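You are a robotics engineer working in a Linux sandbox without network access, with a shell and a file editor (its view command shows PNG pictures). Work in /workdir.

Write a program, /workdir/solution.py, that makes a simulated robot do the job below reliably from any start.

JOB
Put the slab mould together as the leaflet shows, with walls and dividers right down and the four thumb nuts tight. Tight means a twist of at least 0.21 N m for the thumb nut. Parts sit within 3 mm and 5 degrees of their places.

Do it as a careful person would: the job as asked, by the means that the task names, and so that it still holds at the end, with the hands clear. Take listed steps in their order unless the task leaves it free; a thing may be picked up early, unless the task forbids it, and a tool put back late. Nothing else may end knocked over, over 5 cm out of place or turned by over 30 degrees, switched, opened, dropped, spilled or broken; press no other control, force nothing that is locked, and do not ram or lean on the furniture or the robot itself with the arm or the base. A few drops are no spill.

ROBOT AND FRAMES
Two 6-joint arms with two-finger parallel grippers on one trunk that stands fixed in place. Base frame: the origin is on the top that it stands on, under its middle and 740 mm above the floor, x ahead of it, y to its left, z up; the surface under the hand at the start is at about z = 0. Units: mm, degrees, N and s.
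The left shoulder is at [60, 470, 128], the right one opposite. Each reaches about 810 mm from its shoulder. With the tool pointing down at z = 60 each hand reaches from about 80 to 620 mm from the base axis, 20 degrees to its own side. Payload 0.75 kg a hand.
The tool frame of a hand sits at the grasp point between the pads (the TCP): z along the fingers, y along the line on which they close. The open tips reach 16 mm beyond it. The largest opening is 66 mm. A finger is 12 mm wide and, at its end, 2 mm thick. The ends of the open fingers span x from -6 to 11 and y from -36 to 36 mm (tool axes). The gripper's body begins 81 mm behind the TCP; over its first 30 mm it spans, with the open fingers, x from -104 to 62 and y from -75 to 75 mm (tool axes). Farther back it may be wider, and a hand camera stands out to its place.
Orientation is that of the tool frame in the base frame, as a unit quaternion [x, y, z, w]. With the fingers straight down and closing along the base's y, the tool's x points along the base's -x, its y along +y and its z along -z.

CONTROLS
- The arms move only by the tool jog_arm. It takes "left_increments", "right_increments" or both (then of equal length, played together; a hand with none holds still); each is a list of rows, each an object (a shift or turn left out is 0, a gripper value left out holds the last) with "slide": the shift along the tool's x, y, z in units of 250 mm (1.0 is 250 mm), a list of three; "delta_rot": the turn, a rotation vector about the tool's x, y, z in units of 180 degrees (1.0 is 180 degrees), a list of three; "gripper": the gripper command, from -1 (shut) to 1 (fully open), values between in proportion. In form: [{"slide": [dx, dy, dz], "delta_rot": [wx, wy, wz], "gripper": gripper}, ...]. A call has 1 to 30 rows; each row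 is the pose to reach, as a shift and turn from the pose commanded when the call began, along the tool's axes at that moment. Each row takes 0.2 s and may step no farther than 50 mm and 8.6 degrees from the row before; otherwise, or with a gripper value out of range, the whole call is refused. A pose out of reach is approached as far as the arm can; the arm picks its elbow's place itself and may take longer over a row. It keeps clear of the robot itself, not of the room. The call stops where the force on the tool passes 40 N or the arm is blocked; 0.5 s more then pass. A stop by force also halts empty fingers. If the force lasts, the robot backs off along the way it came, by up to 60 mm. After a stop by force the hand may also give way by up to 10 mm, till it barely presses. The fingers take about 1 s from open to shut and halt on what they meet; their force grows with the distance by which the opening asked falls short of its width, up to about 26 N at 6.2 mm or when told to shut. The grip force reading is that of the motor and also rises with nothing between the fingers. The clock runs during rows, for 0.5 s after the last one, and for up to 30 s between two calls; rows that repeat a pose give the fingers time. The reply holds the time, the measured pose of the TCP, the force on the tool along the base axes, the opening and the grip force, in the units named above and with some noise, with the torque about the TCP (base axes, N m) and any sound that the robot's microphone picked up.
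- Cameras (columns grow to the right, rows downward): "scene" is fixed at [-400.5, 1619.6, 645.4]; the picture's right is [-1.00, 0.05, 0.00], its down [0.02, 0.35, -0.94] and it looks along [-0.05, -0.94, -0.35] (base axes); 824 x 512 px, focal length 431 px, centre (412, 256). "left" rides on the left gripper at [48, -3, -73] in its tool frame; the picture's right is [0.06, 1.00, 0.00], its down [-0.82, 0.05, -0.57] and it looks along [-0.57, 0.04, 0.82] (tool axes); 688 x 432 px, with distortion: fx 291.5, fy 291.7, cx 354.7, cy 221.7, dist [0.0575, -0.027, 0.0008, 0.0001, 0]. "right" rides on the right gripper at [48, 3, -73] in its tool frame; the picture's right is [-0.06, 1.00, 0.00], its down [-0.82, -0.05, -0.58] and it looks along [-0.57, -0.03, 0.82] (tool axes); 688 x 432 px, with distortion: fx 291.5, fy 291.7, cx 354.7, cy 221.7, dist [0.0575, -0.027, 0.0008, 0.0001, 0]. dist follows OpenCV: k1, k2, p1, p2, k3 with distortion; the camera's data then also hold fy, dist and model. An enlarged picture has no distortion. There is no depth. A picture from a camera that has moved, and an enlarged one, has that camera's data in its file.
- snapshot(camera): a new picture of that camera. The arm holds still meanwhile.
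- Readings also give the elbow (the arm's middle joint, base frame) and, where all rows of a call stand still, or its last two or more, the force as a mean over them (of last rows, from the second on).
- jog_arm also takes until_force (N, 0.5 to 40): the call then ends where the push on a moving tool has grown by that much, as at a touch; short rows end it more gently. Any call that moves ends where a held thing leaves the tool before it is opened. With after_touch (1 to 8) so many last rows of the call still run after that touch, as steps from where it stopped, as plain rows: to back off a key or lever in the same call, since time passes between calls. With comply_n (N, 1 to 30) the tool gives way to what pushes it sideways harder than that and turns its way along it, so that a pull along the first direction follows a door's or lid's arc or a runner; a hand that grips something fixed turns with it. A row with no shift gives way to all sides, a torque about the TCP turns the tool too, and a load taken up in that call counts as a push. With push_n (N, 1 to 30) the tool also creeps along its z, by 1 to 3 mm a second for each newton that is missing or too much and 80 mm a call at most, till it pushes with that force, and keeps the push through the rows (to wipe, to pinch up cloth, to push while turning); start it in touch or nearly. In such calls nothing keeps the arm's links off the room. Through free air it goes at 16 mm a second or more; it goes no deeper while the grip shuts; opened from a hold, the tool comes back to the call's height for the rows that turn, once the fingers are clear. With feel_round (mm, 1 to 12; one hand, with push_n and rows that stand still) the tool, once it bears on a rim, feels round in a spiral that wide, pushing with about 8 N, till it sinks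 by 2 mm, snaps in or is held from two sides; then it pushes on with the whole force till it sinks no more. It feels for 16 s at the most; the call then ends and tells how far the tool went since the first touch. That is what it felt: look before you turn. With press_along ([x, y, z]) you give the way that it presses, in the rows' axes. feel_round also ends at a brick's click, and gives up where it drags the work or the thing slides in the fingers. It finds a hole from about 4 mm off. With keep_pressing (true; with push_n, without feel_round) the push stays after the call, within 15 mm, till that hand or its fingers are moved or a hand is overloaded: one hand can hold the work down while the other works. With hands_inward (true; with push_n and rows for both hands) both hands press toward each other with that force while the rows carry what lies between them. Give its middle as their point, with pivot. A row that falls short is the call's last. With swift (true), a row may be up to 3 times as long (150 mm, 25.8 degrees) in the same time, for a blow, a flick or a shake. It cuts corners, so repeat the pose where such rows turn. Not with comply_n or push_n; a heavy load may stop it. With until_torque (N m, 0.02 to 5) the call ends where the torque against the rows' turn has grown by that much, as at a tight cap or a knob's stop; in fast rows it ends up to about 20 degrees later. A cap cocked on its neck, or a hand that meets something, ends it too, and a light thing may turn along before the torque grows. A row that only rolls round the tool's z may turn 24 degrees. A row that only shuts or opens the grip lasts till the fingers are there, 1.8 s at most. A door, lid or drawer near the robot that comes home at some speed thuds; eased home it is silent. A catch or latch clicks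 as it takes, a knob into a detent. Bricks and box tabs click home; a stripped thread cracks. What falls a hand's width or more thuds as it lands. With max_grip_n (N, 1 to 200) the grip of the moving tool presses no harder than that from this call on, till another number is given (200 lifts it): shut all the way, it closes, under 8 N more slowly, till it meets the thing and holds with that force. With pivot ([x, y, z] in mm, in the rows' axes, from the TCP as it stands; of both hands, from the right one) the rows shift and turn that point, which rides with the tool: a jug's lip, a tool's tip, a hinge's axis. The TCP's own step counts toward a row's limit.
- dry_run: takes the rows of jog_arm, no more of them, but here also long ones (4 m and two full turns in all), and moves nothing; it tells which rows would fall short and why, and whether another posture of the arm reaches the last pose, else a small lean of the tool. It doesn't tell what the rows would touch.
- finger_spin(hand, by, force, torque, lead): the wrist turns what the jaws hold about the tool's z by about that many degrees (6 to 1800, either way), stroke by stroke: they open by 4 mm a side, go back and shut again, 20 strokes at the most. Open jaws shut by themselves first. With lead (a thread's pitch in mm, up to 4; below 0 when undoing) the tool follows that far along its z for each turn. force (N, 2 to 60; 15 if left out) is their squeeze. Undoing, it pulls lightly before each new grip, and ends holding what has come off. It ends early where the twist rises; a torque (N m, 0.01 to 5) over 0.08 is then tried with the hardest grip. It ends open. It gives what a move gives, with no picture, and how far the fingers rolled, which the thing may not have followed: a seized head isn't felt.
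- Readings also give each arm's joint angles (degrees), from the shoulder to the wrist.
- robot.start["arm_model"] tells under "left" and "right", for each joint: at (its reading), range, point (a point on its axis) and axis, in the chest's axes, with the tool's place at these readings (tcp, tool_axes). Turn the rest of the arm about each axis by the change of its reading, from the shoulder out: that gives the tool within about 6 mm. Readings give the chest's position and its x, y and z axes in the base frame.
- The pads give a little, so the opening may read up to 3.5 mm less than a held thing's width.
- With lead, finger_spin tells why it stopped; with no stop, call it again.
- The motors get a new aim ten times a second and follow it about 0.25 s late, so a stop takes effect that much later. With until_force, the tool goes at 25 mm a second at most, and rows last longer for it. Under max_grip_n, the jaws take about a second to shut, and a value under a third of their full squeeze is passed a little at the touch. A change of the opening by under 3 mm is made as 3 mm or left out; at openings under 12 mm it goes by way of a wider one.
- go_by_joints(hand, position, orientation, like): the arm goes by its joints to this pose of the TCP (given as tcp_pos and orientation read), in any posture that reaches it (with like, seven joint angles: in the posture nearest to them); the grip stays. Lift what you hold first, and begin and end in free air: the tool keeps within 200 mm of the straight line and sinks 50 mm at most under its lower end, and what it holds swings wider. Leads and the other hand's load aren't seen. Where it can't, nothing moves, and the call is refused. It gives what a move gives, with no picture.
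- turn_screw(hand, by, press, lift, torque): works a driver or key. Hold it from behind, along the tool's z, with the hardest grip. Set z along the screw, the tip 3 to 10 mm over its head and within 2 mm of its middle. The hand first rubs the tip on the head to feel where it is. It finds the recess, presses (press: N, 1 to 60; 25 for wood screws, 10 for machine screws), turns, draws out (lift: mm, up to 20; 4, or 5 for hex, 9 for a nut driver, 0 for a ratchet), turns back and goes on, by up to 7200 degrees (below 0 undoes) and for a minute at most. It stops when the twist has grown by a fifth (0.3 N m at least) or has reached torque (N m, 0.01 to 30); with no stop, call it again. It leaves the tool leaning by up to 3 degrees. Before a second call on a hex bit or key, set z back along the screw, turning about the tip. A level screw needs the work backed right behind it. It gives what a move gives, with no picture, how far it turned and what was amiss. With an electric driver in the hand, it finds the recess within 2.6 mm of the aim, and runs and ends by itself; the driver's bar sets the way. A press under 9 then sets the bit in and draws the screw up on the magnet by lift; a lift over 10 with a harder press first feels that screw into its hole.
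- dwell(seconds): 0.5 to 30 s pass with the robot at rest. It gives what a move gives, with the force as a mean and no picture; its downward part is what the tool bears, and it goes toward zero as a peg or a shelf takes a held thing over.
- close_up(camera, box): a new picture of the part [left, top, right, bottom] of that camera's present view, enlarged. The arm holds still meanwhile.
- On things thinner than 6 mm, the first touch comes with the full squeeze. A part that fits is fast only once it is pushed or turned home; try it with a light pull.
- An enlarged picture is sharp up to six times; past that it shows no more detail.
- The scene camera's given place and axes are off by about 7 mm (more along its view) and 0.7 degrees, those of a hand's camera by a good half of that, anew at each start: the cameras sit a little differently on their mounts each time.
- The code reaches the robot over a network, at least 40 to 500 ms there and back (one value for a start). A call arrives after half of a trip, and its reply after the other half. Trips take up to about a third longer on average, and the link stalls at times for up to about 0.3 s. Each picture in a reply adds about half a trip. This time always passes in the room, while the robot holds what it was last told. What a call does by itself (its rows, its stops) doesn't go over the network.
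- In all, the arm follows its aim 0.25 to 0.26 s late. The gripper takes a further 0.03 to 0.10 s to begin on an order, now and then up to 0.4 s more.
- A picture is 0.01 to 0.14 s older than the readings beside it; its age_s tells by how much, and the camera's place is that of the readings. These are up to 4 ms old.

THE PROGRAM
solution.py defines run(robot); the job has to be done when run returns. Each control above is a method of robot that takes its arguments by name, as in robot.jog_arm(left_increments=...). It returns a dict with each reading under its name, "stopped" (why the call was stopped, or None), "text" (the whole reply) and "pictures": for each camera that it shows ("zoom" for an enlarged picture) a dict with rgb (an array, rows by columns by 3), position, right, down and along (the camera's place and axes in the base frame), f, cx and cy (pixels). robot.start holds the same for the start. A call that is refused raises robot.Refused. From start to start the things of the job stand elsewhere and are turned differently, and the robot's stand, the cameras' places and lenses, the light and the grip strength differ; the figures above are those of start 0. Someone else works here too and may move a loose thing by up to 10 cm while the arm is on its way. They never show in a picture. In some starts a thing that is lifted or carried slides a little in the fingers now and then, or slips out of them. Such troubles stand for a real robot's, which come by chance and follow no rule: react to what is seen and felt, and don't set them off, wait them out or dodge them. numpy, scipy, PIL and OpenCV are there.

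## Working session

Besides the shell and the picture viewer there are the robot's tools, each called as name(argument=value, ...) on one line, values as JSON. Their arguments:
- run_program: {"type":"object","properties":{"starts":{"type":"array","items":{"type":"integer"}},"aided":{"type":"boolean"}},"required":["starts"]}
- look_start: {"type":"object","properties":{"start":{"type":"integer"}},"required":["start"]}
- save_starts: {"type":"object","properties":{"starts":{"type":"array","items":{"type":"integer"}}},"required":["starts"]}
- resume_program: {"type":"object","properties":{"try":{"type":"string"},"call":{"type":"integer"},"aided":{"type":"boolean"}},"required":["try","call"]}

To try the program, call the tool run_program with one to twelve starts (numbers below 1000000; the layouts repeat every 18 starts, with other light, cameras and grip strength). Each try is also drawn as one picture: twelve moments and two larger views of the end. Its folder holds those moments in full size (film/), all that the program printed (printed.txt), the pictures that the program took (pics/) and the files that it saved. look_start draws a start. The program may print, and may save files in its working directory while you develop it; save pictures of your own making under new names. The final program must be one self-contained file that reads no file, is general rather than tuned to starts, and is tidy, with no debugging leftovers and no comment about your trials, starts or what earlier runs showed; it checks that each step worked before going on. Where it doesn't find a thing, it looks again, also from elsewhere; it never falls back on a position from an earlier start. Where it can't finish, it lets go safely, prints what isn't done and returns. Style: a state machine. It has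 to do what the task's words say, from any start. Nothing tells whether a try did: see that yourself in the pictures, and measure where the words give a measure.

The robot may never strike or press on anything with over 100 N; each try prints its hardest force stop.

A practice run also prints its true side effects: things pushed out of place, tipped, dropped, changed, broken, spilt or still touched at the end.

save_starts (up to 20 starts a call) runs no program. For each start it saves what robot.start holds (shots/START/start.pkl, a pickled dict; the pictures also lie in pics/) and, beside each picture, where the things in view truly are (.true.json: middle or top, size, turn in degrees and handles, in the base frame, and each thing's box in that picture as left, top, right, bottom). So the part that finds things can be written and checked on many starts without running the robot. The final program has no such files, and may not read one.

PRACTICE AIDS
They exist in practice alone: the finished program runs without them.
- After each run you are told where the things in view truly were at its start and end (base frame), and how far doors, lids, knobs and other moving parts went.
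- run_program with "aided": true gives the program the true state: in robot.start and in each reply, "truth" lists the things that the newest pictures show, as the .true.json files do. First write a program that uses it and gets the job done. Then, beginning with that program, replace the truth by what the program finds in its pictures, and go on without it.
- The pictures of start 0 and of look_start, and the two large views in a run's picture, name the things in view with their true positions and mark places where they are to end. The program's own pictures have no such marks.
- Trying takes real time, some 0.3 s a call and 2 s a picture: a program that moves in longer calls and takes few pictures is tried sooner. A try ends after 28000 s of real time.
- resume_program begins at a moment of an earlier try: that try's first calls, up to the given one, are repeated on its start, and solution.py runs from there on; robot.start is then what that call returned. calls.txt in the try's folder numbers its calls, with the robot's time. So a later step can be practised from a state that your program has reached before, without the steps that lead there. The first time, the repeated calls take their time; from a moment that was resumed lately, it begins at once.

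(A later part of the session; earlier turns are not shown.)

run_program(starts=[6011,5011,6002,300,301,302,303,304,305,306,307,308], aided=true)

```text
start 6011: the program ran to its end; ended at 674 s after 377 calls; force stops 0; side effects: none; picture: runs/031_start6011/film.png
truly, at the start (base frame, mm): mould base middle [277.0, 62.0, 41.0], turned 157.0 degrees; side wall middle [300.0, 409.0, 37.0], turned 179.0 degrees; end wall middle [299.0, 358.0, 37.0], turned 179.0 degrees; long divider middle [298.0, 314.0, 43.0], turned 179.0 degrees; short divider middle [297.0, 274.0, 43.0], turned 179.0 degrees; side wall middle [330.0, -262.0, 37.0], turned 0.0 degrees; end wall middle [330.0, -211.0, 37.0], turned 0.0 degrees; long divider middle [330.0, -167.0, 43.0], turned 0.0 degrees; short divider middle [330.0, -127.0, 43.0], turned 0.0 degrees; thumb nut middle [296.0, 464.0, 21.0], turned -114.0 degrees; thumb nut middle [293.0, -303.0, 21.0], turned -46.0 degrees; thumb nut middle [349.0, 493.0, 13.0], turned -13.0 degrees; thumb nut middle [402.0, -302.0, 11.0], turned 80.0 degrees; plate stand middle [330.0, -218.0, 13.0], turned -90.0 degrees; plate stand middle [299.0, 365.0, 13.0], turned -91.0 degrees; slab mould leaflet middle [574.0, 17.0, 133.0], turned -93.0 degrees
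truly, at the end (base frame, mm): mould base middle [268.0, 47.0, 41.0], turned 160.0 degrees; side wall middle [294.0, 118.0, 45.0], turned 160.0 degrees; end wall middle [366.0, 12.0, 45.0], turned -110.0 degrees; long divider middle [277.0, 69.0, 51.0], turned -20.0 degrees; short divider middle [282.0, 275.0, 43.0], turned 178.0 degrees; side wall middle [243.0, -24.0, 45.0], turned -20.0 degrees; end wall middle [170.0, 82.0, 45.0], turned 70.0 degrees; long divider middle [261.0, 26.0, 51.0], turned 160.0 degrees; short divider middle [313.0, -139.0, 43.0], turned 3.0 degrees; thumb nut middle [296.0, 465.0, 21.0], turned -115.0 degrees; thumb nut middle [300.0, -317.0, 21.0], turned -43.0 degrees; thumb nut middle [349.0, 493.0, 13.0], turned -13.0 degrees; thumb nut middle [408.0, -304.0, 11.0], turned 97.0 degrees; plate stand middle [298.0, 366.0, 13.0], turned -92.0 degrees; plate stand middle [332.0, -232.0, 13.0], turned -87.0 degrees; face cloth middle [311.0, -507.0, 20.0], its own corners [[330.0, -434.0, 5.0], [255.0, -496.0, 3.0], [289.0, -651.0, 3.0], [407.0, -446.0, 5.0]], 35% lying open
Not done: 2 x short divider, 4 x thumb nut

start 5011: the program ran to its end; ended at 500 s after 286 calls; force stops 0; side effects: none; picture: runs/031_start5011/film.png
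truly, at the start (base frame, mm): mould base middle [250.0, 19.0, 41.0], turned 16.0 degrees; side wall middle [245.0, 337.0, 37.0], turned -173.0 degrees; end wall middle [251.0, 287.0, 37.0], turned -173.0 degrees; long divider middle [256.0, 243.0, 43.0], turned -173.0 degrees; short divider middle [261.0, 203.0, 43.0], turned -173.0 degrees; side wall middle [280.0, -312.0, 37.0], turned 0.0 degrees; end wall middle [280.0, -261.0, 37.0], turned 0.0 degrees; long divider middle [280.0, -217.0, 43.0], turned 0.0 degrees; short divider middle [280.0, -177.0, 43.0], turned 0.0 degrees; thumb nut middle [262.0, -371.0, 21.0], turned 66.0 degrees; thumb nut middle [312.0, 408.0, 14.0], turned -82.0 degrees; thumb nut middle [314.0, -366.0, 21.0], turned 90.0 degrees; slab mould leaflet middle [531.0, 69.0, 133.0], turned -89.0 degrees; plate stand middle [250.0, 294.0, 13.0], turned -83.0 degrees; plate stand middle [280.0, -268.0, 13.0], turned -90.0 degrees
truly, at the end (base frame, mm): mould base middle [265.0, 7.0, 41.0], turned 8.0 degrees; side wall middle [253.0, 82.0, 45.0], turned 8.0 degrees; end wall middle [367.0, 22.0, 45.0], turned 99.0 degrees; long divider middle [256.0, 245.0, 43.0], turned -173.0 degrees; short divider middle [261.0, 199.0, 43.0], turned -173.0 degrees; side wall middle [276.0, -68.0, 45.0], turned 8.0 degrees; end wall middle [162.0, -7.0, 45.0], turned -82.0 degrees; long divider middle [280.0, -217.0, 43.0], turned 0.0 degrees; short divider middle [280.0, -177.0, 43.0], turned 0.0 degrees; thumb nut middle [245.0, 374.0, 21.0], turned -157.0 degrees; thumb nut middle [251.0, -352.0, 21.0], turned 42.0 degrees; thumb nut middle [312.0, 408.0, 14.0], turned -82.0 degrees; thumb nut middle [318.0, -364.0, 21.0], turned 85.0 degrees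; plate stand middle [250.0, 292.0, 13.0], turned -83.0 degrees; plate stand middle [280.0, -268.0, 13.0], turned -90.0 degrees; face cloth middle [261.0, -557.0, 20.0], its own corners [[281.0, -484.0, 5.0], [205.0, -546.0, 3.0], [239.0, -701.0, 3.0], [358.0, -496.0, 5.0]], 35% lying open
Not done: 2 x long divider, 2 x short divider, 4 x thumb nut

start 6002: the program ran to its end; ended at 779 s after 429 calls; force stops 0; side effects: none; picture: runs/031_start6002/film.png
truly, at the start (base frame, mm): mould base middle [276.0, 23.0, 41.0], turned -163.0 degrees; side wall middle [317.0, 344.0, 37.0], turned 167.0 degrees; end wall middle [306.0, 294.0, 37.0], turned 167.0 degrees; long divider middle [296.0, 251.0, 43.0], turned 167.0 degrees; short divider middle [288.0, 212.0, 43.0], turned 167.0 degrees; side wall middle [330.0, -312.0, 37.0], turned 0.0 degrees; end wall middle [330.0, -261.0, 37.0], turned 0.0 degrees; long divider middle [330.0, -217.0, 43.0], turned 0.0 degrees; short divider middle [330.0, -177.0, 43.0], turned 0.0 degrees; thumb nut middle [272.0, 415.0, 21.0], turned 78.0 degrees; thumb nut middle [271.0, -358.0, 21.0], turned -145.0 degrees; thumb nut middle [372.0, 378.0, 21.0], turned -45.0 degrees; thumb nut middle [383.0, -373.0, 21.0], turned 92.0 degrees; plate stand middle [330.0, -268.0, 13.0], turned -90.0 degrees; plate stand middle [307.0, 301.0, 13.0], turned -103.0 degrees; slab mould leaflet middle [595.0, -28.0, 133.0], turned -90.0 degrees
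truly, at the end (base frame, mm): mould base middle [288.0, 8.0, 41.0], turned -170.0 degrees; side wall middle [275.0, 83.0, 45.0], turned -170.0 degrees; end wall middle [390.0, 28.0, 45.0], turned -80.0 degrees; long divider middle [284.0, 33.0, 51.0], turned 10.0 degrees; short divider middle [286.0, 209.0, 43.0], turned 167.0 degrees; side wall middle [301.0, -66.0, 45.0], turned 10.0 degrees; end wall middle [186.0, -9.0, 45.0], turned -80.0 degrees; long divider middle [292.0, -13.0, 51.0], turned -170.0 degrees; short divider middle [330.0, -173.0, 43.0], turned 0.0 degrees; thumb nut middle [285.0, 410.0, 21.0], turned 72.0 degrees; thumb nut middle [271.0, -357.0, 21.0], turned -145.0 degrees; thumb nut middle [372.0, 379.0, 21.0], turned -45.0 degrees; thumb nut middle [383.0, -373.0, 21.0], turned 92.0 degrees; plate stand middle [307.0, 300.0, 13.0], turned -103.0 degrees; plate stand middle [330.0, -267.0, 13.0], turned -90.0 degrees; face cloth middle [311.0, -557.0, 20.0], its own corners [[330.0, -484.0, 5.0], [255.0, -546.0, 3.0], [289.0, -701.0, 3.0], [407.0, -496.0, 5.0]], 35% lying open
Not done: 2 x short divider, 4 x thumb nut

start 300: the program ran to its end; ended at 1709 s after 946 calls; force stops 0; side effects: none; picture: runs/031_start300/film.png
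truly, at the start (base frame, mm): mould base middle [255.0, -28.0, 41.0], turned -174.0 degrees; side wall middle [333.0, 340.0, 37.0], turned -179.0 degrees; end wall middle [334.0, 289.0, 37.0], turned -179.0 degrees; long divider middle [335.0, 245.0, 43.0], turned -179.0 degrees; short divider middle [335.0, 205.0, 43.0], turned -179.0 degrees; side wall middle [330.0, -312.0, 37.0], turned 0.0 degrees; end wall middle [330.0, -261.0, 37.0], turned 0.0 degrees; long divider middle [330.0, -217.0, 43.0], turned 0.0 degrees; short divider middle [330.0, -177.0, 43.0], turned 0.0 degrees; thumb nut middle [318.0, 377.0, 21.0], turned -93.0 degrees; thumb nut middle [296.0, -366.0, 21.0], turned 90.0 degrees; thumb nut middle [366.0, 394.0, 21.0], turned 91.0 degrees; thumb nut middle [333.0, -441.0, 9.0], turned 106.0 degrees; plate stand middle [330.0, -268.0, 13.0], turned -90.0 degrees; plate stand middle [334.0, 296.0, 13.0], turned -89.0 degrees; slab mould leaflet middle [596.0, 54.0, 133.0], turned -89.0 degrees
truly, at the end (base frame, mm): mould base middle [253.0, -29.0, 41.0], turned -174.0 degrees; side wall middle [245.0, 46.0, 45.0], turned -174.0 degrees; end wall middle [151.0, -40.0, 45.0], turned -84.0 degrees; long divider middle [251.0, -6.0, 51.0], turned 6.0 degrees; short divider middle [221.0, -33.0, 51.0], turned -84.0 degrees; side wall middle [262.0, -105.0, 45.0], turned 6.0 degrees; end wall middle [357.0, -18.0, 45.0], turned 96.0 degrees; long divider middle [256.0, -52.0, 51.0], turned -174.0 degrees; short divider middle [287.0, -26.0, 51.0], turned 96.0 degrees; thumb nut middle [364.0, 58.0, 79.0], turned 9.0 degrees; thumb nut middle [143.0, -116.0, 79.0], turned -128.0 degrees; thumb nut middle [127.0, 34.0, 79.0], turned 164.0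 degrees; thumb nut middle [379.0, -92.0, 79.0], turned 41.0 degrees; plate stand middle [334.0, 295.0, 13.0], turned -89.0 degrees; plate stand middle [330.0, -269.0, 13.0], turned -90.0 degrees; face cloth middle [311.0, -557.0, 20.0], its own corners [[331.0, -484.0, 5.0], [255.0, -546.0, 3.0], [289.0, -701.0, 3.0], [408.0, -496.0, 5.0]], 35% lying open
The mould is together and its four nuts are tight.

start 301: the program ran to its end; ended at 1758 s after 942 calls; force stops 0; side effects: none; picture: runs/031_start301/film.png
truly, at the start (base frame, mm): mould base middle [308.0, 13.0, 41.0], turned -94.0 degrees; side wall middle [327.0, 342.0, 37.0], turned 176.0 degrees; end wall middle [323.0, 291.0, 37.0], turned 176.0 degrees; long divider middle [320.0, 247.0, 43.0], turned 176.0 degrees; short divider middle [317.0, 208.0, 43.0], turned 176.0 degrees; side wall middle [334.0, -317.0, 37.0], turned -1.0 degrees; end wall middle [335.0, -266.0, 37.0], turned -1.0 degrees; long divider middle [336.0, -222.0, 43.0], turned -1.0 degrees; short divider middle [336.0, -182.0, 43.0], turned -1.0 degrees; thumb nut middle [300.0, 442.0, 14.0], turned -179.0 degrees; thumb nut middle [365.0, 394.0, 21.0], turned 86.0 degrees; thumb nut middle [368.0, -371.0, 21.0], turned 89.0 degrees; plate stand middle [335.0, -273.0, 13.0], turned -91.0 degrees; plate stand middle [324.0, 298.0, 13.0], turned -94.0 degrees; slab mould leaflet middle [575.0, 21.0, 133.0], turned -83.0 degrees
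truly, at the end (base frame, mm): mould base middle [304.0, 15.0, 41.0], turned -95.0 degrees; side wall middle [380.0, 9.0, 45.0], turned 85.0 degrees; end wall middle [313.0, 118.0, 45.0], turned 175.0 degrees; long divider middle [327.0, 13.0, 51.0], turned 85.0 degrees; short divider middle [307.0, 48.0, 51.0], turned 175.0 degrees; side wall middle [228.0, 21.0, 45.0], turned -95.0 degrees; end wall middle [296.0, -88.0, 45.0], turned -5.0 degrees; long divider middle [281.0, 17.0, 51.0], turned 85.0 degrees; short divider middle [301.0, -18.0, 51.0], turned -5.0 degrees; thumb nut middle [238.0, 140.0, 79.0], turned 165.0 degrees; thumb nut middle [219.0, -97.0, 79.0], turned -59.0 degrees; thumb nut middle [389.0, 127.0, 79.0], turned -166.0 degrees; thumb nut middle [369.0, -110.0, 79.0], turned -96.0 degrees; plate stand middle [324.0, 296.0, 13.0], turned -94.0 degrees; plate stand middle [335.0, -274.0, 13.0], turned -91.0 degrees; face cloth middle [311.0, -557.0, 20.0], its own corners [[330.0, -484.0, 5.0], [255.0, -546.0, 3.0], [289.0, -701.0, 3.0], [407.0, -496.0, 5.0]], 35% lying open
The mould is together and its four nuts are tight.

start 302: the program ran to its end; ended at 1964 s after 1043 calls; force stops 0; side effects: none; picture: runs/031_start302/film.png
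truly, at the start (base frame, mm): mould base middle [221.0, 13.0, 41.0], turned -16.0 degrees; side wall middle [274.0, 335.0, 37.0], turned -177.0 degrees; end wall middle [277.0, 284.0, 37.0], turned -177.0 degrees; long divider middle [280.0, 240.0, 43.0], turned -177.0 degrees; short divider middle [282.0, 200.0, 43.0], turned -177.0 degrees; side wall middle [282.0, -294.0, 37.0], turned 3.0 degrees; end wall middle [280.0, -243.0, 37.0], turned 3.0 degrees; long divider middle [278.0, -199.0, 43.0], turned 3.0 degrees; short divider middle [276.0, -159.0, 43.0], turned 3.0 degrees; thumb nut middle [305.0, 391.0, 21.0], turned 93.0 degrees; thumb nut middle [356.0, -359.0, 13.0], turned 27.0 degrees; plate stand middle [277.0, 291.0, 13.0], turned -87.0 degrees; plate stand middle [280.0, -250.0, 13.0], turned -87.0 degrees; slab mould leaflet middle [519.0, -9.0, 133.0], turned -94.0 degrees
truly, at the end (base frame, mm): mould base middle [246.0, 17.0, 41.0], turned -5.0 degrees; side wall middle [253.0, 93.0, 45.0], turned 175.0 degrees; end wall middle [350.0, 8.0, 45.0], turned 84.0 degrees; long divider middle [248.0, 41.0, 51.0], turned -5.0 degrees; short divider middle [279.0, 15.0, 51.0], turned 84.0 degrees; side wall middle [239.0, -59.0, 45.0], turned -5.0 degrees; end wall middle [143.0, 28.0, 45.0], turned -96.0 degrees; long divider middle [244.0, -5.0, 51.0], turned 175.0 degrees; short divider middle [213.0, 21.0, 51.0], turned 84.0 degrees; thumb nut middle [134.0, 104.0, 79.0], turned 127.0 degrees; thumb nut middle [120.0, -47.0, 79.0], turned 162.0 degrees; thumb nut middle [371.0, 81.0, 79.0], turned -160.0 degrees; thumb nut middle [357.0, -69.0, 79.0], turned -103.0 degrees; plate stand middle [276.0, 295.0, 13.0], turned -87.0 degrees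; plate stand middle [280.0, -253.0, 13.0], turned -87.0 degrees; face cloth middle [261.0, -557.0, 20.0], its own corners [[280.0, -484.0, 5.0], [205.0, -546.0, 3.0], [239.0, -701.0, 3.0], [357.0, -496.0, 5.0]], 35% lying open
The mould is together and its four nuts are tight.

start 303: the program ran to its end; ended at 1636 s after 924 calls; force stops 0; side effects: none; picture: runs/031_start303/film.png
truly, at the start (base frame, mm): mould base middle [254.0, 18.0, 41.0], turned -100.0 degrees; side wall middle [335.0, 357.0, 37.0], turned 179.0 degrees; end wall middle [334.0, 306.0, 37.0], turned 179.0 degrees; long divider middle [333.0, 262.0, 43.0], turned 179.0 degrees; short divider middle [332.0, 222.0, 43.0], turned 179.0 degrees; side wall middle [330.0, -312.0, 37.0], turned 0.0 degrees; end wall middle [330.0, -261.0, 37.0], turned 0.0 degrees; long divider middle [330.0, -217.0, 43.0], turned 0.0 degrees; short divider middle [330.0, -177.0, 43.0], turned 0.0 degrees; thumb nut middle [294.0, 438.0, 14.0], turned 20.0 degrees; thumb nut middle [370.0, 410.0, 21.0], turned 89.0 degrees; thumb nut middle [403.0, -403.0, 14.0], turned -99.0 degrees; plate stand middle [330.0, -268.0, 13.0], turned -90.0 degrees; slab mould leaflet middle [575.0, 69.0, 133.0], turned -92.0 degrees; plate stand middle [334.0, 313.0, 13.0], turned -91.0 degrees
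truly, at the end (base frame, mm): mould base middle [251.0, 19.0, 41.0], turned -100.0 degrees; side wall middle [326.0, 6.0, 45.0], turned 80.0 degrees; end wall middle [270.0, 121.0, 45.0], turned 170.0 degrees; long divider middle [275.0, 15.0, 51.0], turned -100.0 degrees; short divider middle [258.0, 51.0, 51.0], turned 170.0 degrees; side wall middle [177.0, 32.0, 45.0], turned -100.0 degrees; end wall middle [234.0, -83.0, 45.0], turned -10.0 degrees; long divider middle [229.0, 23.0, 51.0], turned 80.0 degrees; short divider middle [246.0, -13.0, 51.0], turned -10.0 degrees; thumb nut middle [197.0, 149.0, 79.0], turned -32.0 degrees; thumb nut middle [305.0, -111.0, 79.0], turned 168.0 degrees; thumb nut middle [346.0, 123.0, 79.0], turned -162.0 degrees; thumb nut middle [157.0, -86.0, 79.0], turned -146.0 degrees; plate stand middle [334.0, 313.0, 13.0], turned -91.0 degrees; plate stand middle [330.0, -270.0, 13.0], turned -90.0 degrees; face cloth middle [311.0, -557.0, 20.0], its own corners [[330.0, -484.0, 5.0], [255.0, -546.0, 3.0], [289.0, -701.0, 3.0], [407.0, -496.0, 5.0]], 35% lying open
The mould is together and its four nuts are tight.

start 304: the program ran to its end; ended at 1807 s after 1016 calls; force stops 0; side effects: none; picture: runs/031_start304/film.png
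truly, at the start (base frame, mm): mould base middle [224.0, 17.0, 41.0], turned -177.0 degrees; side wall middle [269.0, 350.0, 37.0], turned -174.0 degrees; end wall middle [274.0, 299.0, 37.0], turned -174.0 degrees; long divider middle [279.0, 255.0, 43.0], turned -174.0 degrees; short divider middle [282.0, 215.0, 43.0], turned -174.0 degrees; side wall middle [278.0, -313.0, 37.0], turned -4.0 degrees; end wall middle [281.0, -262.0, 37.0], turned -4.0 degrees; long divider middle [284.0, -218.0, 43.0], turned -4.0 degrees; short divider middle [286.0, -178.0, 43.0], turned -4.0 degrees; thumb nut middle [240.0, 411.0, 21.0], turned 145.0 degrees; thumb nut middle [240.0, -364.0, 21.0], turned 86.0 degrees; thumb nut middle [296.0, 422.0, 21.0], turned -143.0 degrees; thumb nut middle [332.0, -353.0, 21.0], turned 171.0 degrees; slab mould leaflet middle [524.0, -66.0, 133.0], turned -91.0 degrees; plate stand middle [281.0, -269.0, 13.0], turned -94.0 degrees; plate stand middle [274.0, 306.0, 13.0], turned -84.0 degrees
truly, at the end (base frame, mm): mould base middle [249.0, 3.0, 41.0], turned -176.0 degrees; side wall middle [245.0, 79.0, 45.0], turned -176.0 degrees; end wall middle [353.0, 10.0, 45.0], turned 94.0 degrees; long divider middle [248.0, 27.0, 51.0], turned 3.0 degrees; short divider middle [283.0, 5.0, 51.0], turned -86.0 degrees; side wall middle [254.0, -73.0, 45.0], turned 4.0 degrees; end wall middle [146.0, -3.0, 45.0], turned -86.0 degrees; long divider middle [252.0, -19.0, 51.0], turned -177.0 degrees; short divider middle [216.0, 2.0, 51.0], turned 94.0 degrees; thumb nut middle [125.0, 71.0, 79.0], turned -140.0 degrees; thumb nut middle [135.0, -80.0, 79.0], turned 149.0 degrees; thumb nut middle [363.0, 86.0, 79.0], turned -35.0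 degrees; thumb nut middle [372.0, -65.0, 79.0], turned -57.0 degrees; plate stand middle [274.0, 306.0, 13.0], turned -84.0 degrees; plate stand middle [280.0, -271.0, 13.0], turned -94.0 degrees; face cloth middle [261.0, -557.0, 20.0], its own corners [[280.0, -484.0, 5.0], [205.0, -546.0, 3.0], [239.0, -701.0, 3.0], [357.0, -496.0, 5.0]], 35% lying open
The mould is together and its four nuts are tight.

start 305: the program ran to its end; ended at 1565 s after 921 calls; force stops 0; side effects: none; picture: runs/031_start305/film.png
truly, at the start (base frame, mm): mould base middle [277.0, 62.0, 41.0], turned 157.0 degrees; side wall middle [300.0, 409.0, 37.0], turned 179.0 degrees; end wall middle [299.0, 358.0, 37.0], turned 179.0 degrees; long divider middle [298.0, 314.0, 43.0], turned 179.0 degrees; short divider middle [297.0, 274.0, 43.0], turned 179.0 degrees; side wall middle [330.0, -262.0, 37.0], turned 0.0 degrees; end wall middle [330.0, -211.0, 37.0], turned 0.0 degrees; long divider middle [330.0, -167.0, 43.0], turned 0.0 degrees; short divider middle [330.0, -127.0, 43.0], turned 0.0 degrees; thumb nut middle [296.0, 464.0, 21.0], turned -114.0 degrees; thumb nut middle [293.0, -303.0, 21.0], turned -46.0 degrees; thumb nut middle [349.0, 493.0, 13.0], turned -13.0 degrees; thumb nut middle [402.0, -302.0, 11.0], turned 80.0 degrees; slab mould leaflet middle [574.0, 17.0, 133.0], turned -93.0 degrees; plate stand middle [299.0, 365.0, 13.0], turned -91.0 degrees; plate stand middle [330.0, -218.0, 13.0], turned -90.0 degrees
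truly, at the end (base frame, mm): mould base middle [271.0, 47.0, 41.0], turned 161.0 degrees; side wall middle [296.0, 119.0, 45.0], turned 161.0 degrees; end wall middle [174.0, 81.0, 45.0], turned -108.0 degrees; long divider middle [279.0, 70.0, 51.0], turned -19.0 degrees; short divider middle [303.0, 37.0, 51.0], turned 72.0 degrees; side wall middle [247.0, -25.0, 45.0], turned -19.0 degrees; end wall middle [370.0, 15.0, 45.0], turned 71.0 degrees; long divider middle [264.0, 26.0, 51.0], turned 161.0 degrees; short divider middle [241.0, 59.0, 51.0], turned 71.0 degrees; thumb nut middle [408.0, 81.0, 79.0], turned -19.0 degrees; thumb nut middle [360.0, -62.0, 79.0], turned 71.0 degrees; thumb nut middle [182.0, 157.0, 79.0], turned -56.0 degrees; thumb nut middle [134.0, 14.0, 79.0], turned -94.0 degrees; plate stand middle [299.0, 365.0, 13.0], turned -91.0 degrees; face cloth middle [311.0, -507.0, 20.0], its own corners [[331.0, -434.0, 5.0], [255.0, -496.0, 3.0], [289.0, -651.0, 3.0], [408.0, -446.0, 5.0]], 35% lying open; plate stand middle [329.0, -219.0, 13.0], turned -90.0 degrees
The mould is together and its four nuts are tight.

start 306: the program ran to its end; ended at 1869 s after 922 calls; force stops 0; side effects: none; picture: runs/031_start306/film.png
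truly, at the start (base frame, mm): mould base middle [304.0, 51.0, 41.0], turned 166.0 degrees; side wall middle [331.0, 419.0, 37.0], turned 174.0 degrees; end wall middle [326.0, 368.0, 37.0], turned 174.0 degrees; long divider middle [321.0, 324.0, 43.0], turned 174.0 degrees; short divider middle [317.0, 285.0, 43.0], turned 174.0 degrees; side wall middle [330.0, -262.0, 37.0], turned 0.0 degrees; end wall middle [330.0, -211.0, 37.0], turned 0.0 degrees; long divider middle [330.0, -167.0, 43.0], turned 0.0 degrees; short divider middle [330.0, -127.0, 43.0], turned 0.0 degrees; thumb nut middle [226.0, 464.0, 9.0], turned 49.0 degrees; thumb nut middle [296.0, -316.0, 21.0], turned 90.0 degrees; thumb nut middle [413.0, 456.0, 14.0], turned 82.0 degrees; thumb nut middle [360.0, -330.0, 21.0], turned -160.0 degrees; plate stand middle [330.0, -218.0, 13.0], turned -90.0 degrees; plate stand middle [326.0, 375.0, 13.0], turned -96.0 degrees; slab mould leaflet middle [594.0, 16.0, 133.0], turned -88.0 degrees
truly, at the end (base frame, mm): mould base middle [304.0, 50.0, 41.0], turned 167.0 degrees; side wall middle [322.0, 124.0, 45.0], turned 167.0 degrees; end wall middle [405.0, 27.0, 45.0], turned 77.0 degrees; long divider middle [309.0, 73.0, 51.0], turned -13.0 degrees; short divider middle [336.0, 43.0, 51.0], turned 77.0 degrees; side wall middle [286.0, -24.0, 45.0], turned -13.0 degrees; end wall middle [203.0, 73.0, 45.0], turned -104.0 degrees; long divider middle [298.0, 27.0, 51.0], turned 167.0 degrees; short divider middle [272.0, 58.0, 51.0], turned 77.0 degrees; thumb nut middle [437.0, 96.0, 79.0], turned 93.0 degrees; thumb nut middle [206.0, 151.0, 79.0], turned -113.0 degrees; thumb nut middle [402.0, -51.0, 79.0], turned -1.0 degrees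; plate stand middle [326.0, 376.0, 13.0], turned -96.0 degrees; plate stand middle [330.0, -220.0, 13.0], turned -90.0 degrees; face cloth middle [311.0, -507.0, 20.0], its own corners [[331.0, -434.0, 5.0], [255.0, -496.0, 3.0], [289.0, -651.0, 3.0], [408.0, -446.0, 5.0]], 35% lying open
The mould is together and its four nuts are tight.

start 307: the program ran to its end; ended at 1837 s after 928 calls; force stops 0; side effects: none; picture: runs/031_start307/film.png
truly, at the start (base frame, mm): mould base middle [291.0, 17.0, 41.0], turned -28.0 degrees; side wall middle [330.0, 352.0, 37.0], turned -180.0 degrees; end wall middle [330.0, 301.0, 37.0], turned -180.0 degrees; long divider middle [330.0, 257.0, 43.0], turned -180.0 degrees; short divider middle [330.0, 217.0, 43.0], turned -180.0 degrees; side wall middle [331.0, -319.0, 37.0], turned -4.0 degrees; end wall middle [335.0, -268.0, 37.0], turned -4.0 degrees; long divider middle [338.0, -224.0, 43.0], turned -4.0 degrees; short divider middle [341.0, -184.0, 43.0], turned -4.0 degrees; thumb nut middle [272.0, 399.0, 21.0], turned 146.0 degrees; thumb nut middle [283.0, -385.0, 21.0], turned 12.0 degrees; thumb nut middle [364.0, 406.0, 21.0], turned 90.0 degrees; thumb nut middle [361.0, -375.0, 21.0], turned 86.0 degrees; plate stand middle [334.0, -275.0, 13.0], turned -94.0 degrees; plate stand middle [330.0, 308.0, 13.0], turned -90.0 degrees; slab mould leaflet middle [592.0, 57.0, 133.0], turned -90.0 degrees
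truly, at the end (base frame, mm): mould base middle [295.0, 39.0, 41.0], turned -18.0 degrees; side wall middle [319.0, 112.0, 45.0], turned 162.0 degrees; end wall middle [197.0, 71.0, 45.0], turned -108.0 degrees; long divider middle [303.0, 61.0, 51.0], turned -18.0 degrees; short divider middle [328.0, 29.0, 51.0], turned 72.0 degrees; side wall middle [272.0, -33.0, 45.0], turned -18.0 degrees; end wall middle [394.0, 8.0, 45.0], turned 72.0 degrees; long divider middle [289.0, 17.0, 51.0], turned 162.0 degrees; short divider middle [265.0, 49.0, 51.0], turned 72.0 degrees; thumb nut middle [432.0, 75.0, 79.0], turned -117.0 degrees; thumb nut middle [159.0, 4.0, 79.0], turned -158.0 degrees; thumb nut middle [205.0, 148.0, 79.0], turned -178.0 degrees; thumb nut middle [385.0, -69.0, 79.0], turned -114.0 degrees; plate stand middle [330.0, 307.0, 13.0], turned -90.0 degrees; plate stand middle [334.0, -277.0, 13.0], turned -94.0 degrees; face cloth middle [311.0, -557.0, 20.0], its own corners [[331.0, -484.0, 5.0], [255.0, -546.0, 3.0], [289.0, -701.0, 3.0], [408.0, -496.0, 5.0]], 35% lying open
The mould is together and its four nuts are tight.

start 308: the program ran to its end; ended at 2054 s after 955 calls; force stops 0; side effects: none; picture: runs/031_start308/film.png
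truly, at the start (base frame, mm): mould base middle [248.0, -26.0, 41.0], turned -173.0 degrees; side wall middle [278.0, 330.0, 37.0], turned 169.0 degrees; end wall middle [269.0, 280.0, 37.0], turned 169.0 degrees; long divider middle [260.0, 237.0, 43.0], turned 169.0 degrees; short divider middle [253.0, 198.0, 43.0], turned 169.0 degrees; side wall middle [283.0, -325.0, 37.0], turned 0.0 degrees; end wall middle [283.0, -274.0, 37.0], turned 0.0 degrees; long divider middle [283.0, -230.0, 43.0], turned 0.0 degrees; short divider middle [283.0, -190.0, 43.0], turned 0.0 degrees; thumb nut middle [249.0, -379.0, 21.0], turned 90.0 degrees; thumb nut middle [322.0, 377.0, 21.0], turned 79.0 degrees; thumb nut middle [330.0, -378.0, 21.0], turned 67.0 degrees; plate stand middle [283.0, -281.0, 13.0], turned -90.0 degrees; plate stand middle [270.0, 287.0, 13.0], turned -101.0 degrees; slab mould leaflet middle [542.0, -31.0, 133.0], turned -89.0 degrees
truly, at the end (base frame, mm): mould base middle [245.0, -32.0, 41.0], turned -171.0 degrees; side wall middle [233.0, 43.0, 45.0], turned -171.0 degrees; end wall middle [142.0, -47.0, 45.0], turned -81.0 degrees; long divider middle [241.0, -9.0, 51.0], turned 9.0 degrees; short divider middle [213.0, -38.0, 51.0], turned -81.0 degrees; side wall middle [256.0, -107.0, 45.0], turned 9.0 degrees; end wall middle [347.0, -16.0, 45.0], turned 99.0 degrees; long divider middle [248.0, -55.0, 51.0], turned -171.0 degrees; short divider middle [277.0, -26.0, 51.0], turned 99.0 degrees; thumb nut middle [351.0, 61.0, 79.0], turned 151.0 degrees; thumb nut middle [139.0, -125.0, 79.0], turned -97.0 degrees; thumb nut middle [116.0, 24.0, 79.0], turned 156.0 degrees; thumb nut middle [374.0, -88.0, 79.0], turned -118.0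 degrees; plate stand middle [283.0, -282.0, 13.0], turned -90.0 degrees; plate stand middle [270.0, 288.0, 13.0], turned -101.0 degrees; face cloth middle [261.0, -557.0, 20.0], its own corners [[281.0, -484.0, 5.0], [205.0, -546.0, 3.0], [239.0, -701.0, 3.0], [358.0, -496.0, 5.0]], 35% lying open
The mould is together and its four nuts are tight.
```

```bash
cd /workdir; rm -rf src_031; cp -r src src_031; for d in runs/031_start*; do echo "$d grooves: $(grep -h ' grooves' $d/log.txt | awk '{print $3}' | tr '\n' ' ') | tighten: $(grep -h ' tighten ' $d/log.txt | grep -v == | awk '{print $3}' | tr '\n' ' ') | inspect: $(grep -h ' inspect ' $d/log.txt | awk '{print $3}' | tr '\n' ' ') $(tail -1 $d/log.txt)"; grep -h "TROUBLE\|STOP" $d/log.txt | grep -v "torque\|injected" | cut -c1-200; done
```

```text
runs/031_start300 grooves: 253 253 86 94  | tighten: 0.44 0.35 0.38 0.39  | inspect: 0.3 -0.3 0.5 -0.4  1709 END 12 {} cpu 86
runs/031_start301 grooves: 176 209 113 134  | tighten: 0.36 0.37 0.34 0.33  | inspect: 0.2 0.3 0.4 -0.3  1757 END 12 {'wiggle': 4} cpu 92
runs/031_start302 grooves: 261 257 75 95  | tighten: 0.34 0.38 0.35 0.39  | inspect: 0.3 -0.6 0.6 -0.7  1964 END 12 {'wiggle': 1} cpu 89
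 214  STOP right stopped in row 5 (right hand): the force on the tool changed by as much as was asked; the commanded pose now lies on the row's line, as far along as the tool got 247 -53 109 []
runs/031_start303 grooves: 197 197 120 133  | tighten: 0.38 0.37 0.34 0.39  | inspect: 0.6 0.0 0.6 -0.4  1636 END 12 {} cpu 84
 184  STOP right stopped in row 5 (right hand): the force on the tool changed by as much as was asked; the commanded pose now lies on the row's line, as far along as the tool got 177 31 113 []
runs/031_start304 grooves: 250 250 89 105  | tighten: 0.38 0.38 0.38 0.38  | inspect: 0.1 -0.4 0.7 -0.4  1807 END 12 {'wiggle': 3} cpu 88
runs/031_start305 grooves: 241 254 86 97  | tighten: 0.35 0.40 0.35 0.35  | inspect: -0.2 -0.6 0.8 -0.8  1565 END 12 {'wiggle': 2} cpu 90
runs/031_start306 grooves: 240 252 72 96  | tighten: 0.34 0.34 0.39 0.34  | inspect: -0.1 -0.3 0.4 -0.1  1869 END 12 {} cpu 98
 190  STOP right stopped in row 6 (right hand): the force on the tool changed by as much as was asked; the commanded pose now lies on the row's line, as far along as the tool got 286 -26 114 []
1046 TROUBLE Lost('the nut is not where it was') ['pick_nut:2609', 'pick:2273', 'take:2783', 'take:2234', 'follow_nut:2778', 'follow_nut:2091']
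runs/031_start307 grooves: 243 249 94 99  | tighten: 0.34 0.35 0.36 0.40  | inspect: -0.8 -0.3 0.2 -0.4  1837 END 12 {'wiggle': 5} cpu 90
 748 TROUBLE Lost('the nut is not where it was') ['pick_nut:2609', 'pick:2273', 'take:2783', 'take:2234', 'follow_nut:2778', 'follow_nut:2091']
runs/031_start308 grooves: 264 247 86 90  | tighten: 0.35 0.36 0.36 0.33  | inspect: -0.1 0.1 0.5 -0.1  2053 END 12 {'wiggle': 2} cpu 85
runs/031_start5011 grooves: 260 248 101 95  | tighten:  | inspect:   500 END 4 {'wiggle': 1} cpu 60
 166  STOP left stopped in row 6 (left hand): the force on the tool changed by as much as was asked; the commanded pose now lies on the row's line, as far along as the tool got 284 223 82 []
 169 TROUBLE Lost('the side wall is not alone between the fingers') ['pick_plate:2550', 'pinch_plate:2822', 'pinch_plate:1791']
 350  STOP right stopped in row 5 (right hand): the force on the tool changed by as much as was asked; the commanded pose now lies on the row's line, as far along as the tool got 271 -70 108 []
runs/031_start6002 grooves: 243 255 130 92  | tighten:  | inspect:   778 END 6 {'wiggle': 1} cpu 79
 468  STOP right stopped in row 5 (right hand): the held thing left the tool; the commanded pose is now the measured one 319 -268 109 []
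 468 TROUBLE Slipped('a part slipped out of the fingers') ['pick_plate:2556', 'rise:1121', 'line:771', 'follow:752', 'play:737']
runs/031_start6011 grooves: 231 252 74 99  | tighten:  | inspect:   674 END 6 {'wiggle': 2} cpu 67
 253  STOP left stopped in row 5 (left hand): the force on the tool changed by as much as was asked; the commanded pose now lies on the row's line, as far along as the tool got 316 401 47 []
 436  STOP right stopped in row 9 (right hand): the held thing left the tool; the commanded pose is now the measured one 383 -87 133 []
 436 TROUBLE Slipped('a part slipped out of the fingers') ['pick_plate:2556', 'rise:1121', 'line:771', 'follow:752', 'play:737']
 580 TROUBLE Lost('the long divider is not where it was') ['pick_plate:2546', '_locate:2716', 'locate:1395']
```

```bash
cd /workdir; cat src/d_arm.py
```

```text
# ---------------------------------------------------------------------------- the arms

FULL_OPENING = 66.0
TOUCH = 22.0
SLIDE = 8.0
JOINT_PLAY = np.array([0.28, 1.45, 0.95, 0.32, 0.55, 0.38])
SAG = np.array([0, -0.3, -0.2, 0, 0, 0])
PINCH = np.array([2.5, 0.0, 8.0])
HAND_BALLS = np.array([
    (0, 0, -5, 24), (0, 30, -45, 32), (0, -30, -45, 32), (0, 42, -98, 38), (0, -42, -98, 38),
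    (45, 0, -88, 27), (-42, 0, -105, 36), (-76, 0, -108, 34), (0, 0, -145, 45), (0, 0, -200, 45)], float)


class Trouble(Exception):
    """A step did not work."""


class Lost(Trouble):
    """The pictures do not show a thing where it should be."""


class Slipped(Trouble):
    """A part has left the fingers."""


class Blocked(Trouble):
    """There is no free way to a pose."""


@dataclass
class Load:
    """A part in a hand, with its pose in the tool frame and the hand's pose when it was taken."""
    shape: Shape
    grip: np.ndarray
    source: np.ndarray = None


class Linkage:
    """An arm's geometry, and the errors by which its hand lies off its joint readings."""

    # Joint offsets, shift of the foot, sag of three joints, shift and tilt of the tool.
    ERROR_SPREAD = np.array([1, .5, .4, 2.5, 1.3, 2.5, 3.5, 3.5, 1.2, .4, .4, .2, .4, .4, .6, .2, .2])

    def __init__(self, model, chest):
        used = [0, 1, 3, 4, 5, 6]
        points = np.array(model["point"])[used]
        self.limits = np.array(model["range"])[used]
        self.mirror = np.sign(model["axis"][0][2])
        self.shoulder = points[1] + np.round(chest)
        upper = points[2] - points[1]
        self.upper, self.fore = norm(upper), norm(points[4] - points[2])
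        self.hand = norm(model["tcp"] - points[4])
        self.crank = angle_between(upper, Z) * np.sign(upper @ np.cross(model["axis"][1], Z)) - model["at"][1]
        self.errors = np.zeros(len(self.ERROR_SPREAD))

    def elbow(self, q):
        return self.shoulder + self.upper * (turn_z(self.mirror * q[0]) @ turn_y(q[1] + self.crank))[:, 2]

    def forward(self, q):
        """The tool pose that the robot reads at these joint angles."""
        fore = turn_z(self.mirror * q[0]) @ turn_y(q[1] + q[2])
        tool = fore @ turn_z(self.mirror * q[3]) @ turn_y(q[4]) @ turn_z(self.mirror * q[5])
        return pose(self.elbow(q) + self.fore * fore[:, 2] + self.hand * tool[:, 2], tool)

    def wrist(self, frame):
        return frame[:3, 3] - self.hand * frame[:3, 2]

    def stretch(self, frame):
        """How far the wrist is from being out of reach."""
        return self.upper + self.fore - norm(self.wrist(frame) - self.shoulder)

    def backward(self, frame):
        way = self.wrist(frame) - self.shoulder
        cosine = (way @ way - self.upper ** 2 - self.fore ** 2) / (2 * self.upper * self.fore)
        bend = np.arccos(np.clip(cosine, -1, 1))
        lean = angle_between(way, Z) - np.arctan2(self.fore * np.sin(bend), self.upper + self.fore * np.cos(bend)) / DEG
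        r = (turn_z(heading(way)) @ turn_y(lean + bend / DEG)).T @ frame[:3, :3]
        return np.array([self.mirror * heading(way), lean - self.crank, bend / DEG + self.crank,
                         self.mirror * heading(r[:, 2]), angle_between(r[:, 2], Z),
                         self.mirror * heading(r[2] * (-1, 1, 0))])

    def _bent(self, q, errors):
        slopes = np.sin(np.array([q[1] + self.crank, q[1] + q[2], q[1] + q[2] + q[4]]) * DEG)
        levers = np.cumsum((slopes * (self.upper, self.fore, self.hand))[::-1])[::-1] / 400
        result = errors[:6].copy()
        result[[1, 2, 4]] += errors[9:12] * levers
        return result

    def true_pose(self, q, errors=None):
        errors = self.errors if errors is None else errors
        tool = pose(errors[12:15], rot([*errors[15:17], 0]))
        return pose(errors[6:9]) @ self.forward(q + self._bent(q, errors)) @ tool

    def joints(self, frame):
        """The joint readings at which the hand truly has this pose."""
        tool = pose(self.errors[12:15], rot([*self.errors[15:17], 0]))
        q = self.backward(pose(-self.errors[6:9]) @ frame @ inv(tool))
        return q - self._bent(q, self.errors)

    def allows(self, q, margin=4):
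        inside = np.all((q > self.limits[:, 0] + margin) & (q < self.limits[:, 1] - margin))
        return inside and q[2] > self.crank + 6 + margin and q[4] > 8 + margin

    def strain(self, frame):
        """0 for a comfortable pose, more near the arm's limits, infinite beyond them."""
        if self.stretch(frame) < 3:
            return np.inf
        q = self.joints(frame)
        if not self.allows(q, 7):
            return np.inf
        excess = [(45 - q[2]) / 8, (35 - q[4]) / 12, (q[4] - 110) / 8, (abs(q[5]) - 150) / 12, (q[2] - 140) / 12]
        return float(np.sum(np.maximum(excess, 0) ** 2))

    def balls(self, frame):
        """Balls (x, y, z, radius) that fill the hand and the forearm."""
        wrist, elbow = self.wrist(frame), self.elbow(self.backward(frame))
        forearm = wrist + np.linspace(0.15, 1, 6)[:, None] * (elbow - wrist)
        return np.vstack([np.c_[apply(frame, HAND_BALLS[:, :3]), HAND_BALLS[:, 3]], np.c_[forearm, np.full(6, 42)]])

    def route(self, start, goal):
        """Poses along the straight way of the joints, eased in and out."""
        a, b = self.joints(start), self.joints(goal)
        way = difference(goal, start)
        count = int(max(norm(way[:3]) / 32, norm(way[3:]) / 6, abs(b - a).max() / 12)) + 2
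        share = np.linspace(0, 1, count + 1)[1:]
        return [self.true_pose(a + t * (b - a)) for t in share - 0.05 * np.sin(2 * np.pi * share)]


class Arm:
    """One arm: moves to true poses in spite of its joints' friction, and takes pictures."""

    def __init__(self, robot, side):
        self.robot, self.side, self.partner = robot, side, None
        self.links = Linkage(robot.start["arm_model"][side], robot.start["chest position"])
        self.read(robot.start)
        self.aim = self.q.copy()
        self.rest_lag, self.adrift = np.zeros(6), False
        picture = robot.start["pictures"][side]
        axes = np.array([picture["right"], picture["down"], picture["along"]]).T
        self.eye = inv(self.links.forward(self.q)) @ pose(picture["position"], rot(rotvec(axes)))
        self.nominal_eye, self.lens = self.eye, View(picture, self.eye)
        self.sign = np.sign(self.links.shoulder[1])
        self.park = pose((290, self.sign * 350, 230), hand_axes(-self.sign * 30))
        self.load = None

    def take(self, reply):
        self.read(reply)
        self.partner.read(reply)

    def read(self, reply):
        keys = ("tcp_pos", "orientation", "joint angles", "wrist_torque", "gripper_width")
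        position, orientation, angles, self.torque, self.opening = (reply[f"{self.side}_{key}"] for key in keys)
        self.posture = {"position": list(position), "orientation": list(orientation), "like": list(angles)}
        self.q = self.links.backward(pose(position, quat_matrix(orientation)))

    @property
    def pose(self):
        return self.links.true_pose(self.q)

    def tucked(self, frame):
        """The pose with the same bearing from the shoulder, but drawn in as far as the parking pose."""
        q = self.links.joints(self.park)
        q[[0, 5]] = self.links.joints(frame)[[0, 5]]
        return self.links.true_pose(q)

    def resume(self, reply, aims):
        """Takes over after the robot has ended a call early and moved the commanded pose to the tool."""
        self.adrift = True
        if "on the row's line" in reply["text"]:
            line = np.vstack([np.linspace(a, b, 12) for a, b in zip(aims, aims[1:])])
            here, frames = self.links.forward(self.q), [self.links.forward(aim) for aim in line]
            self.aim = line[np.argmin([norm((frame - here)[:3, 3]) for frame in frames])]
        else:
            self.aim, self.rest_lag = self.q + SAG, SAG.copy()

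    def realign(self):
        """Commands the present pose outright: rows count from the commanded pose, which a stop leaves uncertain."""
        self.adrift = False
        with suppress(self.robot.Refused):
            reply = self.robot.go_by_joints(hand=self.side, **self.posture)
            self.aim, self.rest_lag = self.q, SAG.copy()
            self.take(reply)

    def next_row(self, last, aim):
        """The joint angles for one row on the way to an aim, and whether that is the whole way."""
        most_turn = 23 if np.array_equal(aim[:5], last[:5]) else 8.3
        for parts in itertools.count(1):
            row = last + (aim - last) / parts
            step = inv(self.links.forward(last)) @ self.links.forward(row)
            if norm(step[:3, 3]) < 46 and norm(rotvec(step)) < most_turn:
                return row, int(parts == 1)

    def play(self, aims, opening=None, **options):
        """Commands these joint angles row by row; tells whether all rows were played."""
        while len(aims):
            start = inv(self.links.forward(self.aim))
            rows, played = [], [self.aim]
            while len(aims) and len(rows) < 30:
                reached, whole = self.next_row(played[-1], aims[0])
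                relative, aims = start @ self.links.forward(reached), aims[whole:]
                rows.append({"slide": (relative[:3, 3] / 250).tolist(), "delta_rot": (rotvec(relative) / 180).tolist()})
                if opening is not None:
                    rows[-1]["gripper"] = 2 * min(opening / FULL_OPENING, 1) - 1
                played.append(reached)
                if norm(rotvec(relative)) > 155:
                    break
            reply = self.robot.jog_arm(**{self.side + "_increments": rows}, **options)
            self.aim = played[-1]
            self.take(reply)
            if reply["stopped"] or "out of reach" in reply["text"]:
                self.resume(reply, played)
                if "left the tool" in reply["text"]:
                    raise Slipped("a part slipped out of the fingers")
                return False
        return True

    def follow(self, poses, opening=None, free=True, **options):
        """Moves through true poses; each joint's aim leads by what its friction holds it back."""
        path = np.array([self.q] + [self.links.joints(frame) for frame in poses])
        lag, anchor, aims = self.aim - self.q, self.q.copy(), []
        way = np.zeros(6)
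        for q in path[1:]:
            turning = abs(q - anchor) > 0.04
            way = np.where(turning, np.sign(q - anchor), way)
            anchor = np.where(turning, q, anchor)
            aims.append(q + np.where(way == 0, lag, self.rest_lag + way * JOINT_PLAY / 2))
        before = self.q
        arrived = self.play(aims, opening, **options)
        if free:
            if not arrived:
                raise Trouble(f"the {self.side} arm was stopped on its way")
            lag = self.aim - self.q
            sliding = (way != 0) & (abs(self.q - before) > 0.5)
            self.rest_lag += sliding * (lag - way * JOINT_PLAY / 2 - self.rest_lag) / 2
        return arrived

    def line(self, *goals, step=12.0, opening=None, free=True, **options):
        """Straight moves through the goals."""
        start, poses = self.pose, []
        for goal in goals:
            if not self.links.allows(self.links.joints(goal), 1):
                raise Trouble(f"a pose is out of the {self.side} arm's reach")
            way = difference(goal, start)
            count = int(max(norm(way[:3]) / step, norm(way[3:]) / min(step / 2, 6))) + 1
            poses += [nudged(start, way * (i + 1) / count) for i in range(count)]
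            start = goal
        return self.follow(poses, opening, free, **options)

    def swung(self, shift, yaw, point):
        """The hand's pose when the wrist alone shifts a point sideways and turns it about the vertical."""
        frame = self.pose
        wrist = self.links.wrist(frame)
        lever = point - wrist
        miss = np.asarray(shift)[:2] - np.cross(Z * yaw * DEG, lever)[:2]
        turn = rot([-miss[1] / lever[2] / DEG, miss[0] / lever[2] / DEG, yaw])
        return pose(wrist - turn @ wrist, turn) @ frame

    def slopes(self, point):
        """How a tool point shifts, and the hand turns about the vertical, per degree of each joint."""
        frames = [self.links.true_pose(self.q + 0.1 * step) @ pose(point) for step in np.eye(6)]
        return 10 * np.array([difference(frame, self.pose @ pose(point))[[0, 1, 2, 5]] for frame in frames]).T

    def steer(self, goal, point, lever, within=0.3):
        """Lines a tool point up so that dip() brings it to the goal, and with it the ends of a lever.

        Small steps only make a joint stick and jump, so each correction takes a run-up from one side.
        """
        joints, run_up = [0, 1, 4, 5], np.array([0.4, 0, 0.9, 0.8])
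        lag, landings = (self.rest_lag + JOINT_PLAY / 3)[joints], np.ones(4)
        scale = np.array([1, 1, 1, lever * DEG])
        for attempt in range(10):
            slopes = self.slopes(point)[:, joints] * scale[:, None]
            way = difference(goal @ pose(point), self.pose @ pose(point))[[0, 1, 2, 5]] * scale
            step = np.linalg.solve(slopes, way) * (run_up > 0)
            if abs(step).max() > 12:
                raise Trouble(f"the {self.side} hand cannot be steered at this pose")
            moving = norm(slopes, axis=0) * abs(step) > within + 0.04 * attempt
            if not moving.any():
                break
            aims = np.tile(self.aim, (4, 1))
            aims[:, joints] = np.where(moving, self.q[joints] + step + lag, self.aim[joints])
            aims[:, joints] -= np.outer((1, 1, 0.4, 0), run_up * moving)
            self.play(list(aims))
            landings += moving
            lag += moving * ((self.aim - self.q)[joints] - lag) / (landings - 0.5)

    def before_dip(self, goal, point, height):
        """The pose from which the shoulder alone lowers a tool point by this height onto the goal."""
        q = self.links.joints(goal)
        radius = norm(apply(goal, point)[:2] - self.links.shoulder[:2])
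        return self.links.true_pose(q - np.eye(6)[1] * height / radius / DEG)

    def dip(self, goal, point):
        """Lowers a tool point to the goal's level by the shoulder, which moves smoothly while the rest stays put."""
        depth = apply(self.pose, point)[2] - apply(goal, point)[2]
        end = self.aim.copy()
        end[1] = self.q[1] - depth / self.slopes(point)[2, 1] + self.rest_lag[1] + JOINT_PLAY[1] / 2
        self.play(list(np.linspace(self.aim, end, 4 + int(abs(depth) / 2))[1:]))

    def wiggle(self, point, radius, lever):
        """Circles a point by the wrist alone and keeps up the push; the ends of a lever get their own turn."""
        turns = np.linspace(0, 4 * np.pi, 17)[1:]
        poses = [self.swung(radius * min(t / 5, 1) * np.array([np.cos(t), np.sin(t)]),
                            0.6 * radius / lever / DEG * np.sin(1.5 * t), point) for t in turns]
        self.follow([*poses, self.pose], free=False)

    def roll(self, angle, step=20.0, **options):
        """Turns the hand about its own axis, clockwise as seen from the wrist, by the last joint alone."""
        turns = np.linspace(0, angle * self.links.mirror, int(abs(angle) / step) + 2)[1:]
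        return self.play([self.aim + turn * np.eye(6)[5] for turn in turns], **options)

    def relax(self):
        """Takes the strain off the joints, so that the hand neither creeps on nor leans on anything."""
        self.play([self.q + self.rest_lag])

    def grip(self, opening):
        """Opens or shuts the fingers; they get another go if a stop halts them."""
        for _ in range(3):
            if self.play([self.aim, self.aim], opening):
                break

    def holds(self, shape, excess=1.2, axis=1):
        """Whether the shut fingers stand as far apart as this part measures along one of its axes."""
        return 0.975 * shape.size[axis] - 2.8 < self.opening < shape.size[axis] + excess

    def finger_cover(self, view):
        """The part of one of this hand's pictures that its own fingers cover."""
        cover = np.zeros_like(view.blind)
        corners = [(-27, 7, -55), *FINGER[1:4], (18, 22, -32), (24, 24, -44), (24, 60, -44), (10, 60, -70)]
        for side in (1, -1):
            points = np.array([(x, side * (self.opening / 2 + y), z) for x, y, z in corners])
            cv2.fillPoly(cover, [view.project(apply(view.pose @ inv(self.eye), points)).astype(np.int32)], 1)
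        return cv2.dilate(cover, np.ones((9, 9), np.uint8))

    def lens_at(self, frame):
        """What the camera would take in with the hand at this pose."""
        self.lens.pose = frame @ self.eye
        self.lens.blind = self.finger_cover(self.lens)
        return self.lens

    def look(self, points=None, most=5.0):
        """A picture, enlarged to hold just these points if any are given."""
        box = None
        if points is not None:
            pixels = self.lens_at(self.pose).project(points)
            low, high, size = np.maximum(pixels.min(0), 0), np.minimum(pixels.max(0), self.lens.size), self.lens.size
            zoom = min(most, *(size / np.maximum(high - low + 16, 1)))
            if zoom > 1.15:
                corner = np.clip((low + high - size / zoom) / 2, 0, size - size / zoom)
                box = [int(v) for v in (*corner, *(corner + size / zoom))]
        reply = self.robot.close_up(camera=self.side, box=box) if box else self.robot.snapshot(camera=self.side)
        view = View(next(iter(reply["pictures"].values())), self.pose @ self.eye)
        view.blind = self.finger_cover(view)
        return view

    def viewpoint(self, target, yaw, elevation, distance, off_axis=20):
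        """The pose from which the camera sees the target that far from its axis, clear of the fingers."""
        sight = self.eye[:3, :3] @ rot(X * off_axis) @ Z
        axes = hand_axes(yaw, 90 - elevation - angle_between(sight, Z))
        return pose(target - axes @ (distance * sight + self.eye[:3, 3]), axes)

    def balls(self, frame, load=None):
        """Balls (x, y, z, radius) that fill the arm and what it carries, even if that slides down a little."""
        load = load or self.load
        if load is None:
            return self.links.balls(frame)
        x, _, z = load.shape.size / 2
        rim = [(u, 0, v) for u in np.linspace(-x, x, 7) for v in (-z - SLIDE, z)]
        return np.vstack([self.links.balls(frame), np.c_[apply(frame @ load.grip, rim), np.full(len(rim), 8)]])

    def blocker(self, frame):
        """The hand as something that hides things from the other camera."""
        shape = Shape("hand", (1, 1, 1))
        half = self.opening / 2
        for side in (1, -1):
            for x0, x1, wide, z0, z1 in ((-7, 12, 8, 17, 2), (-15, 16, 17, 2, -20), (-27, 24, 32, -20, -81)):
                shape.box((x0, side * (half - 1), z0), (x1, side * (half + wide), z1))
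        shape.box((-104, -75, -81), (62, 75, -240))
        return Body(frame, shape)
```

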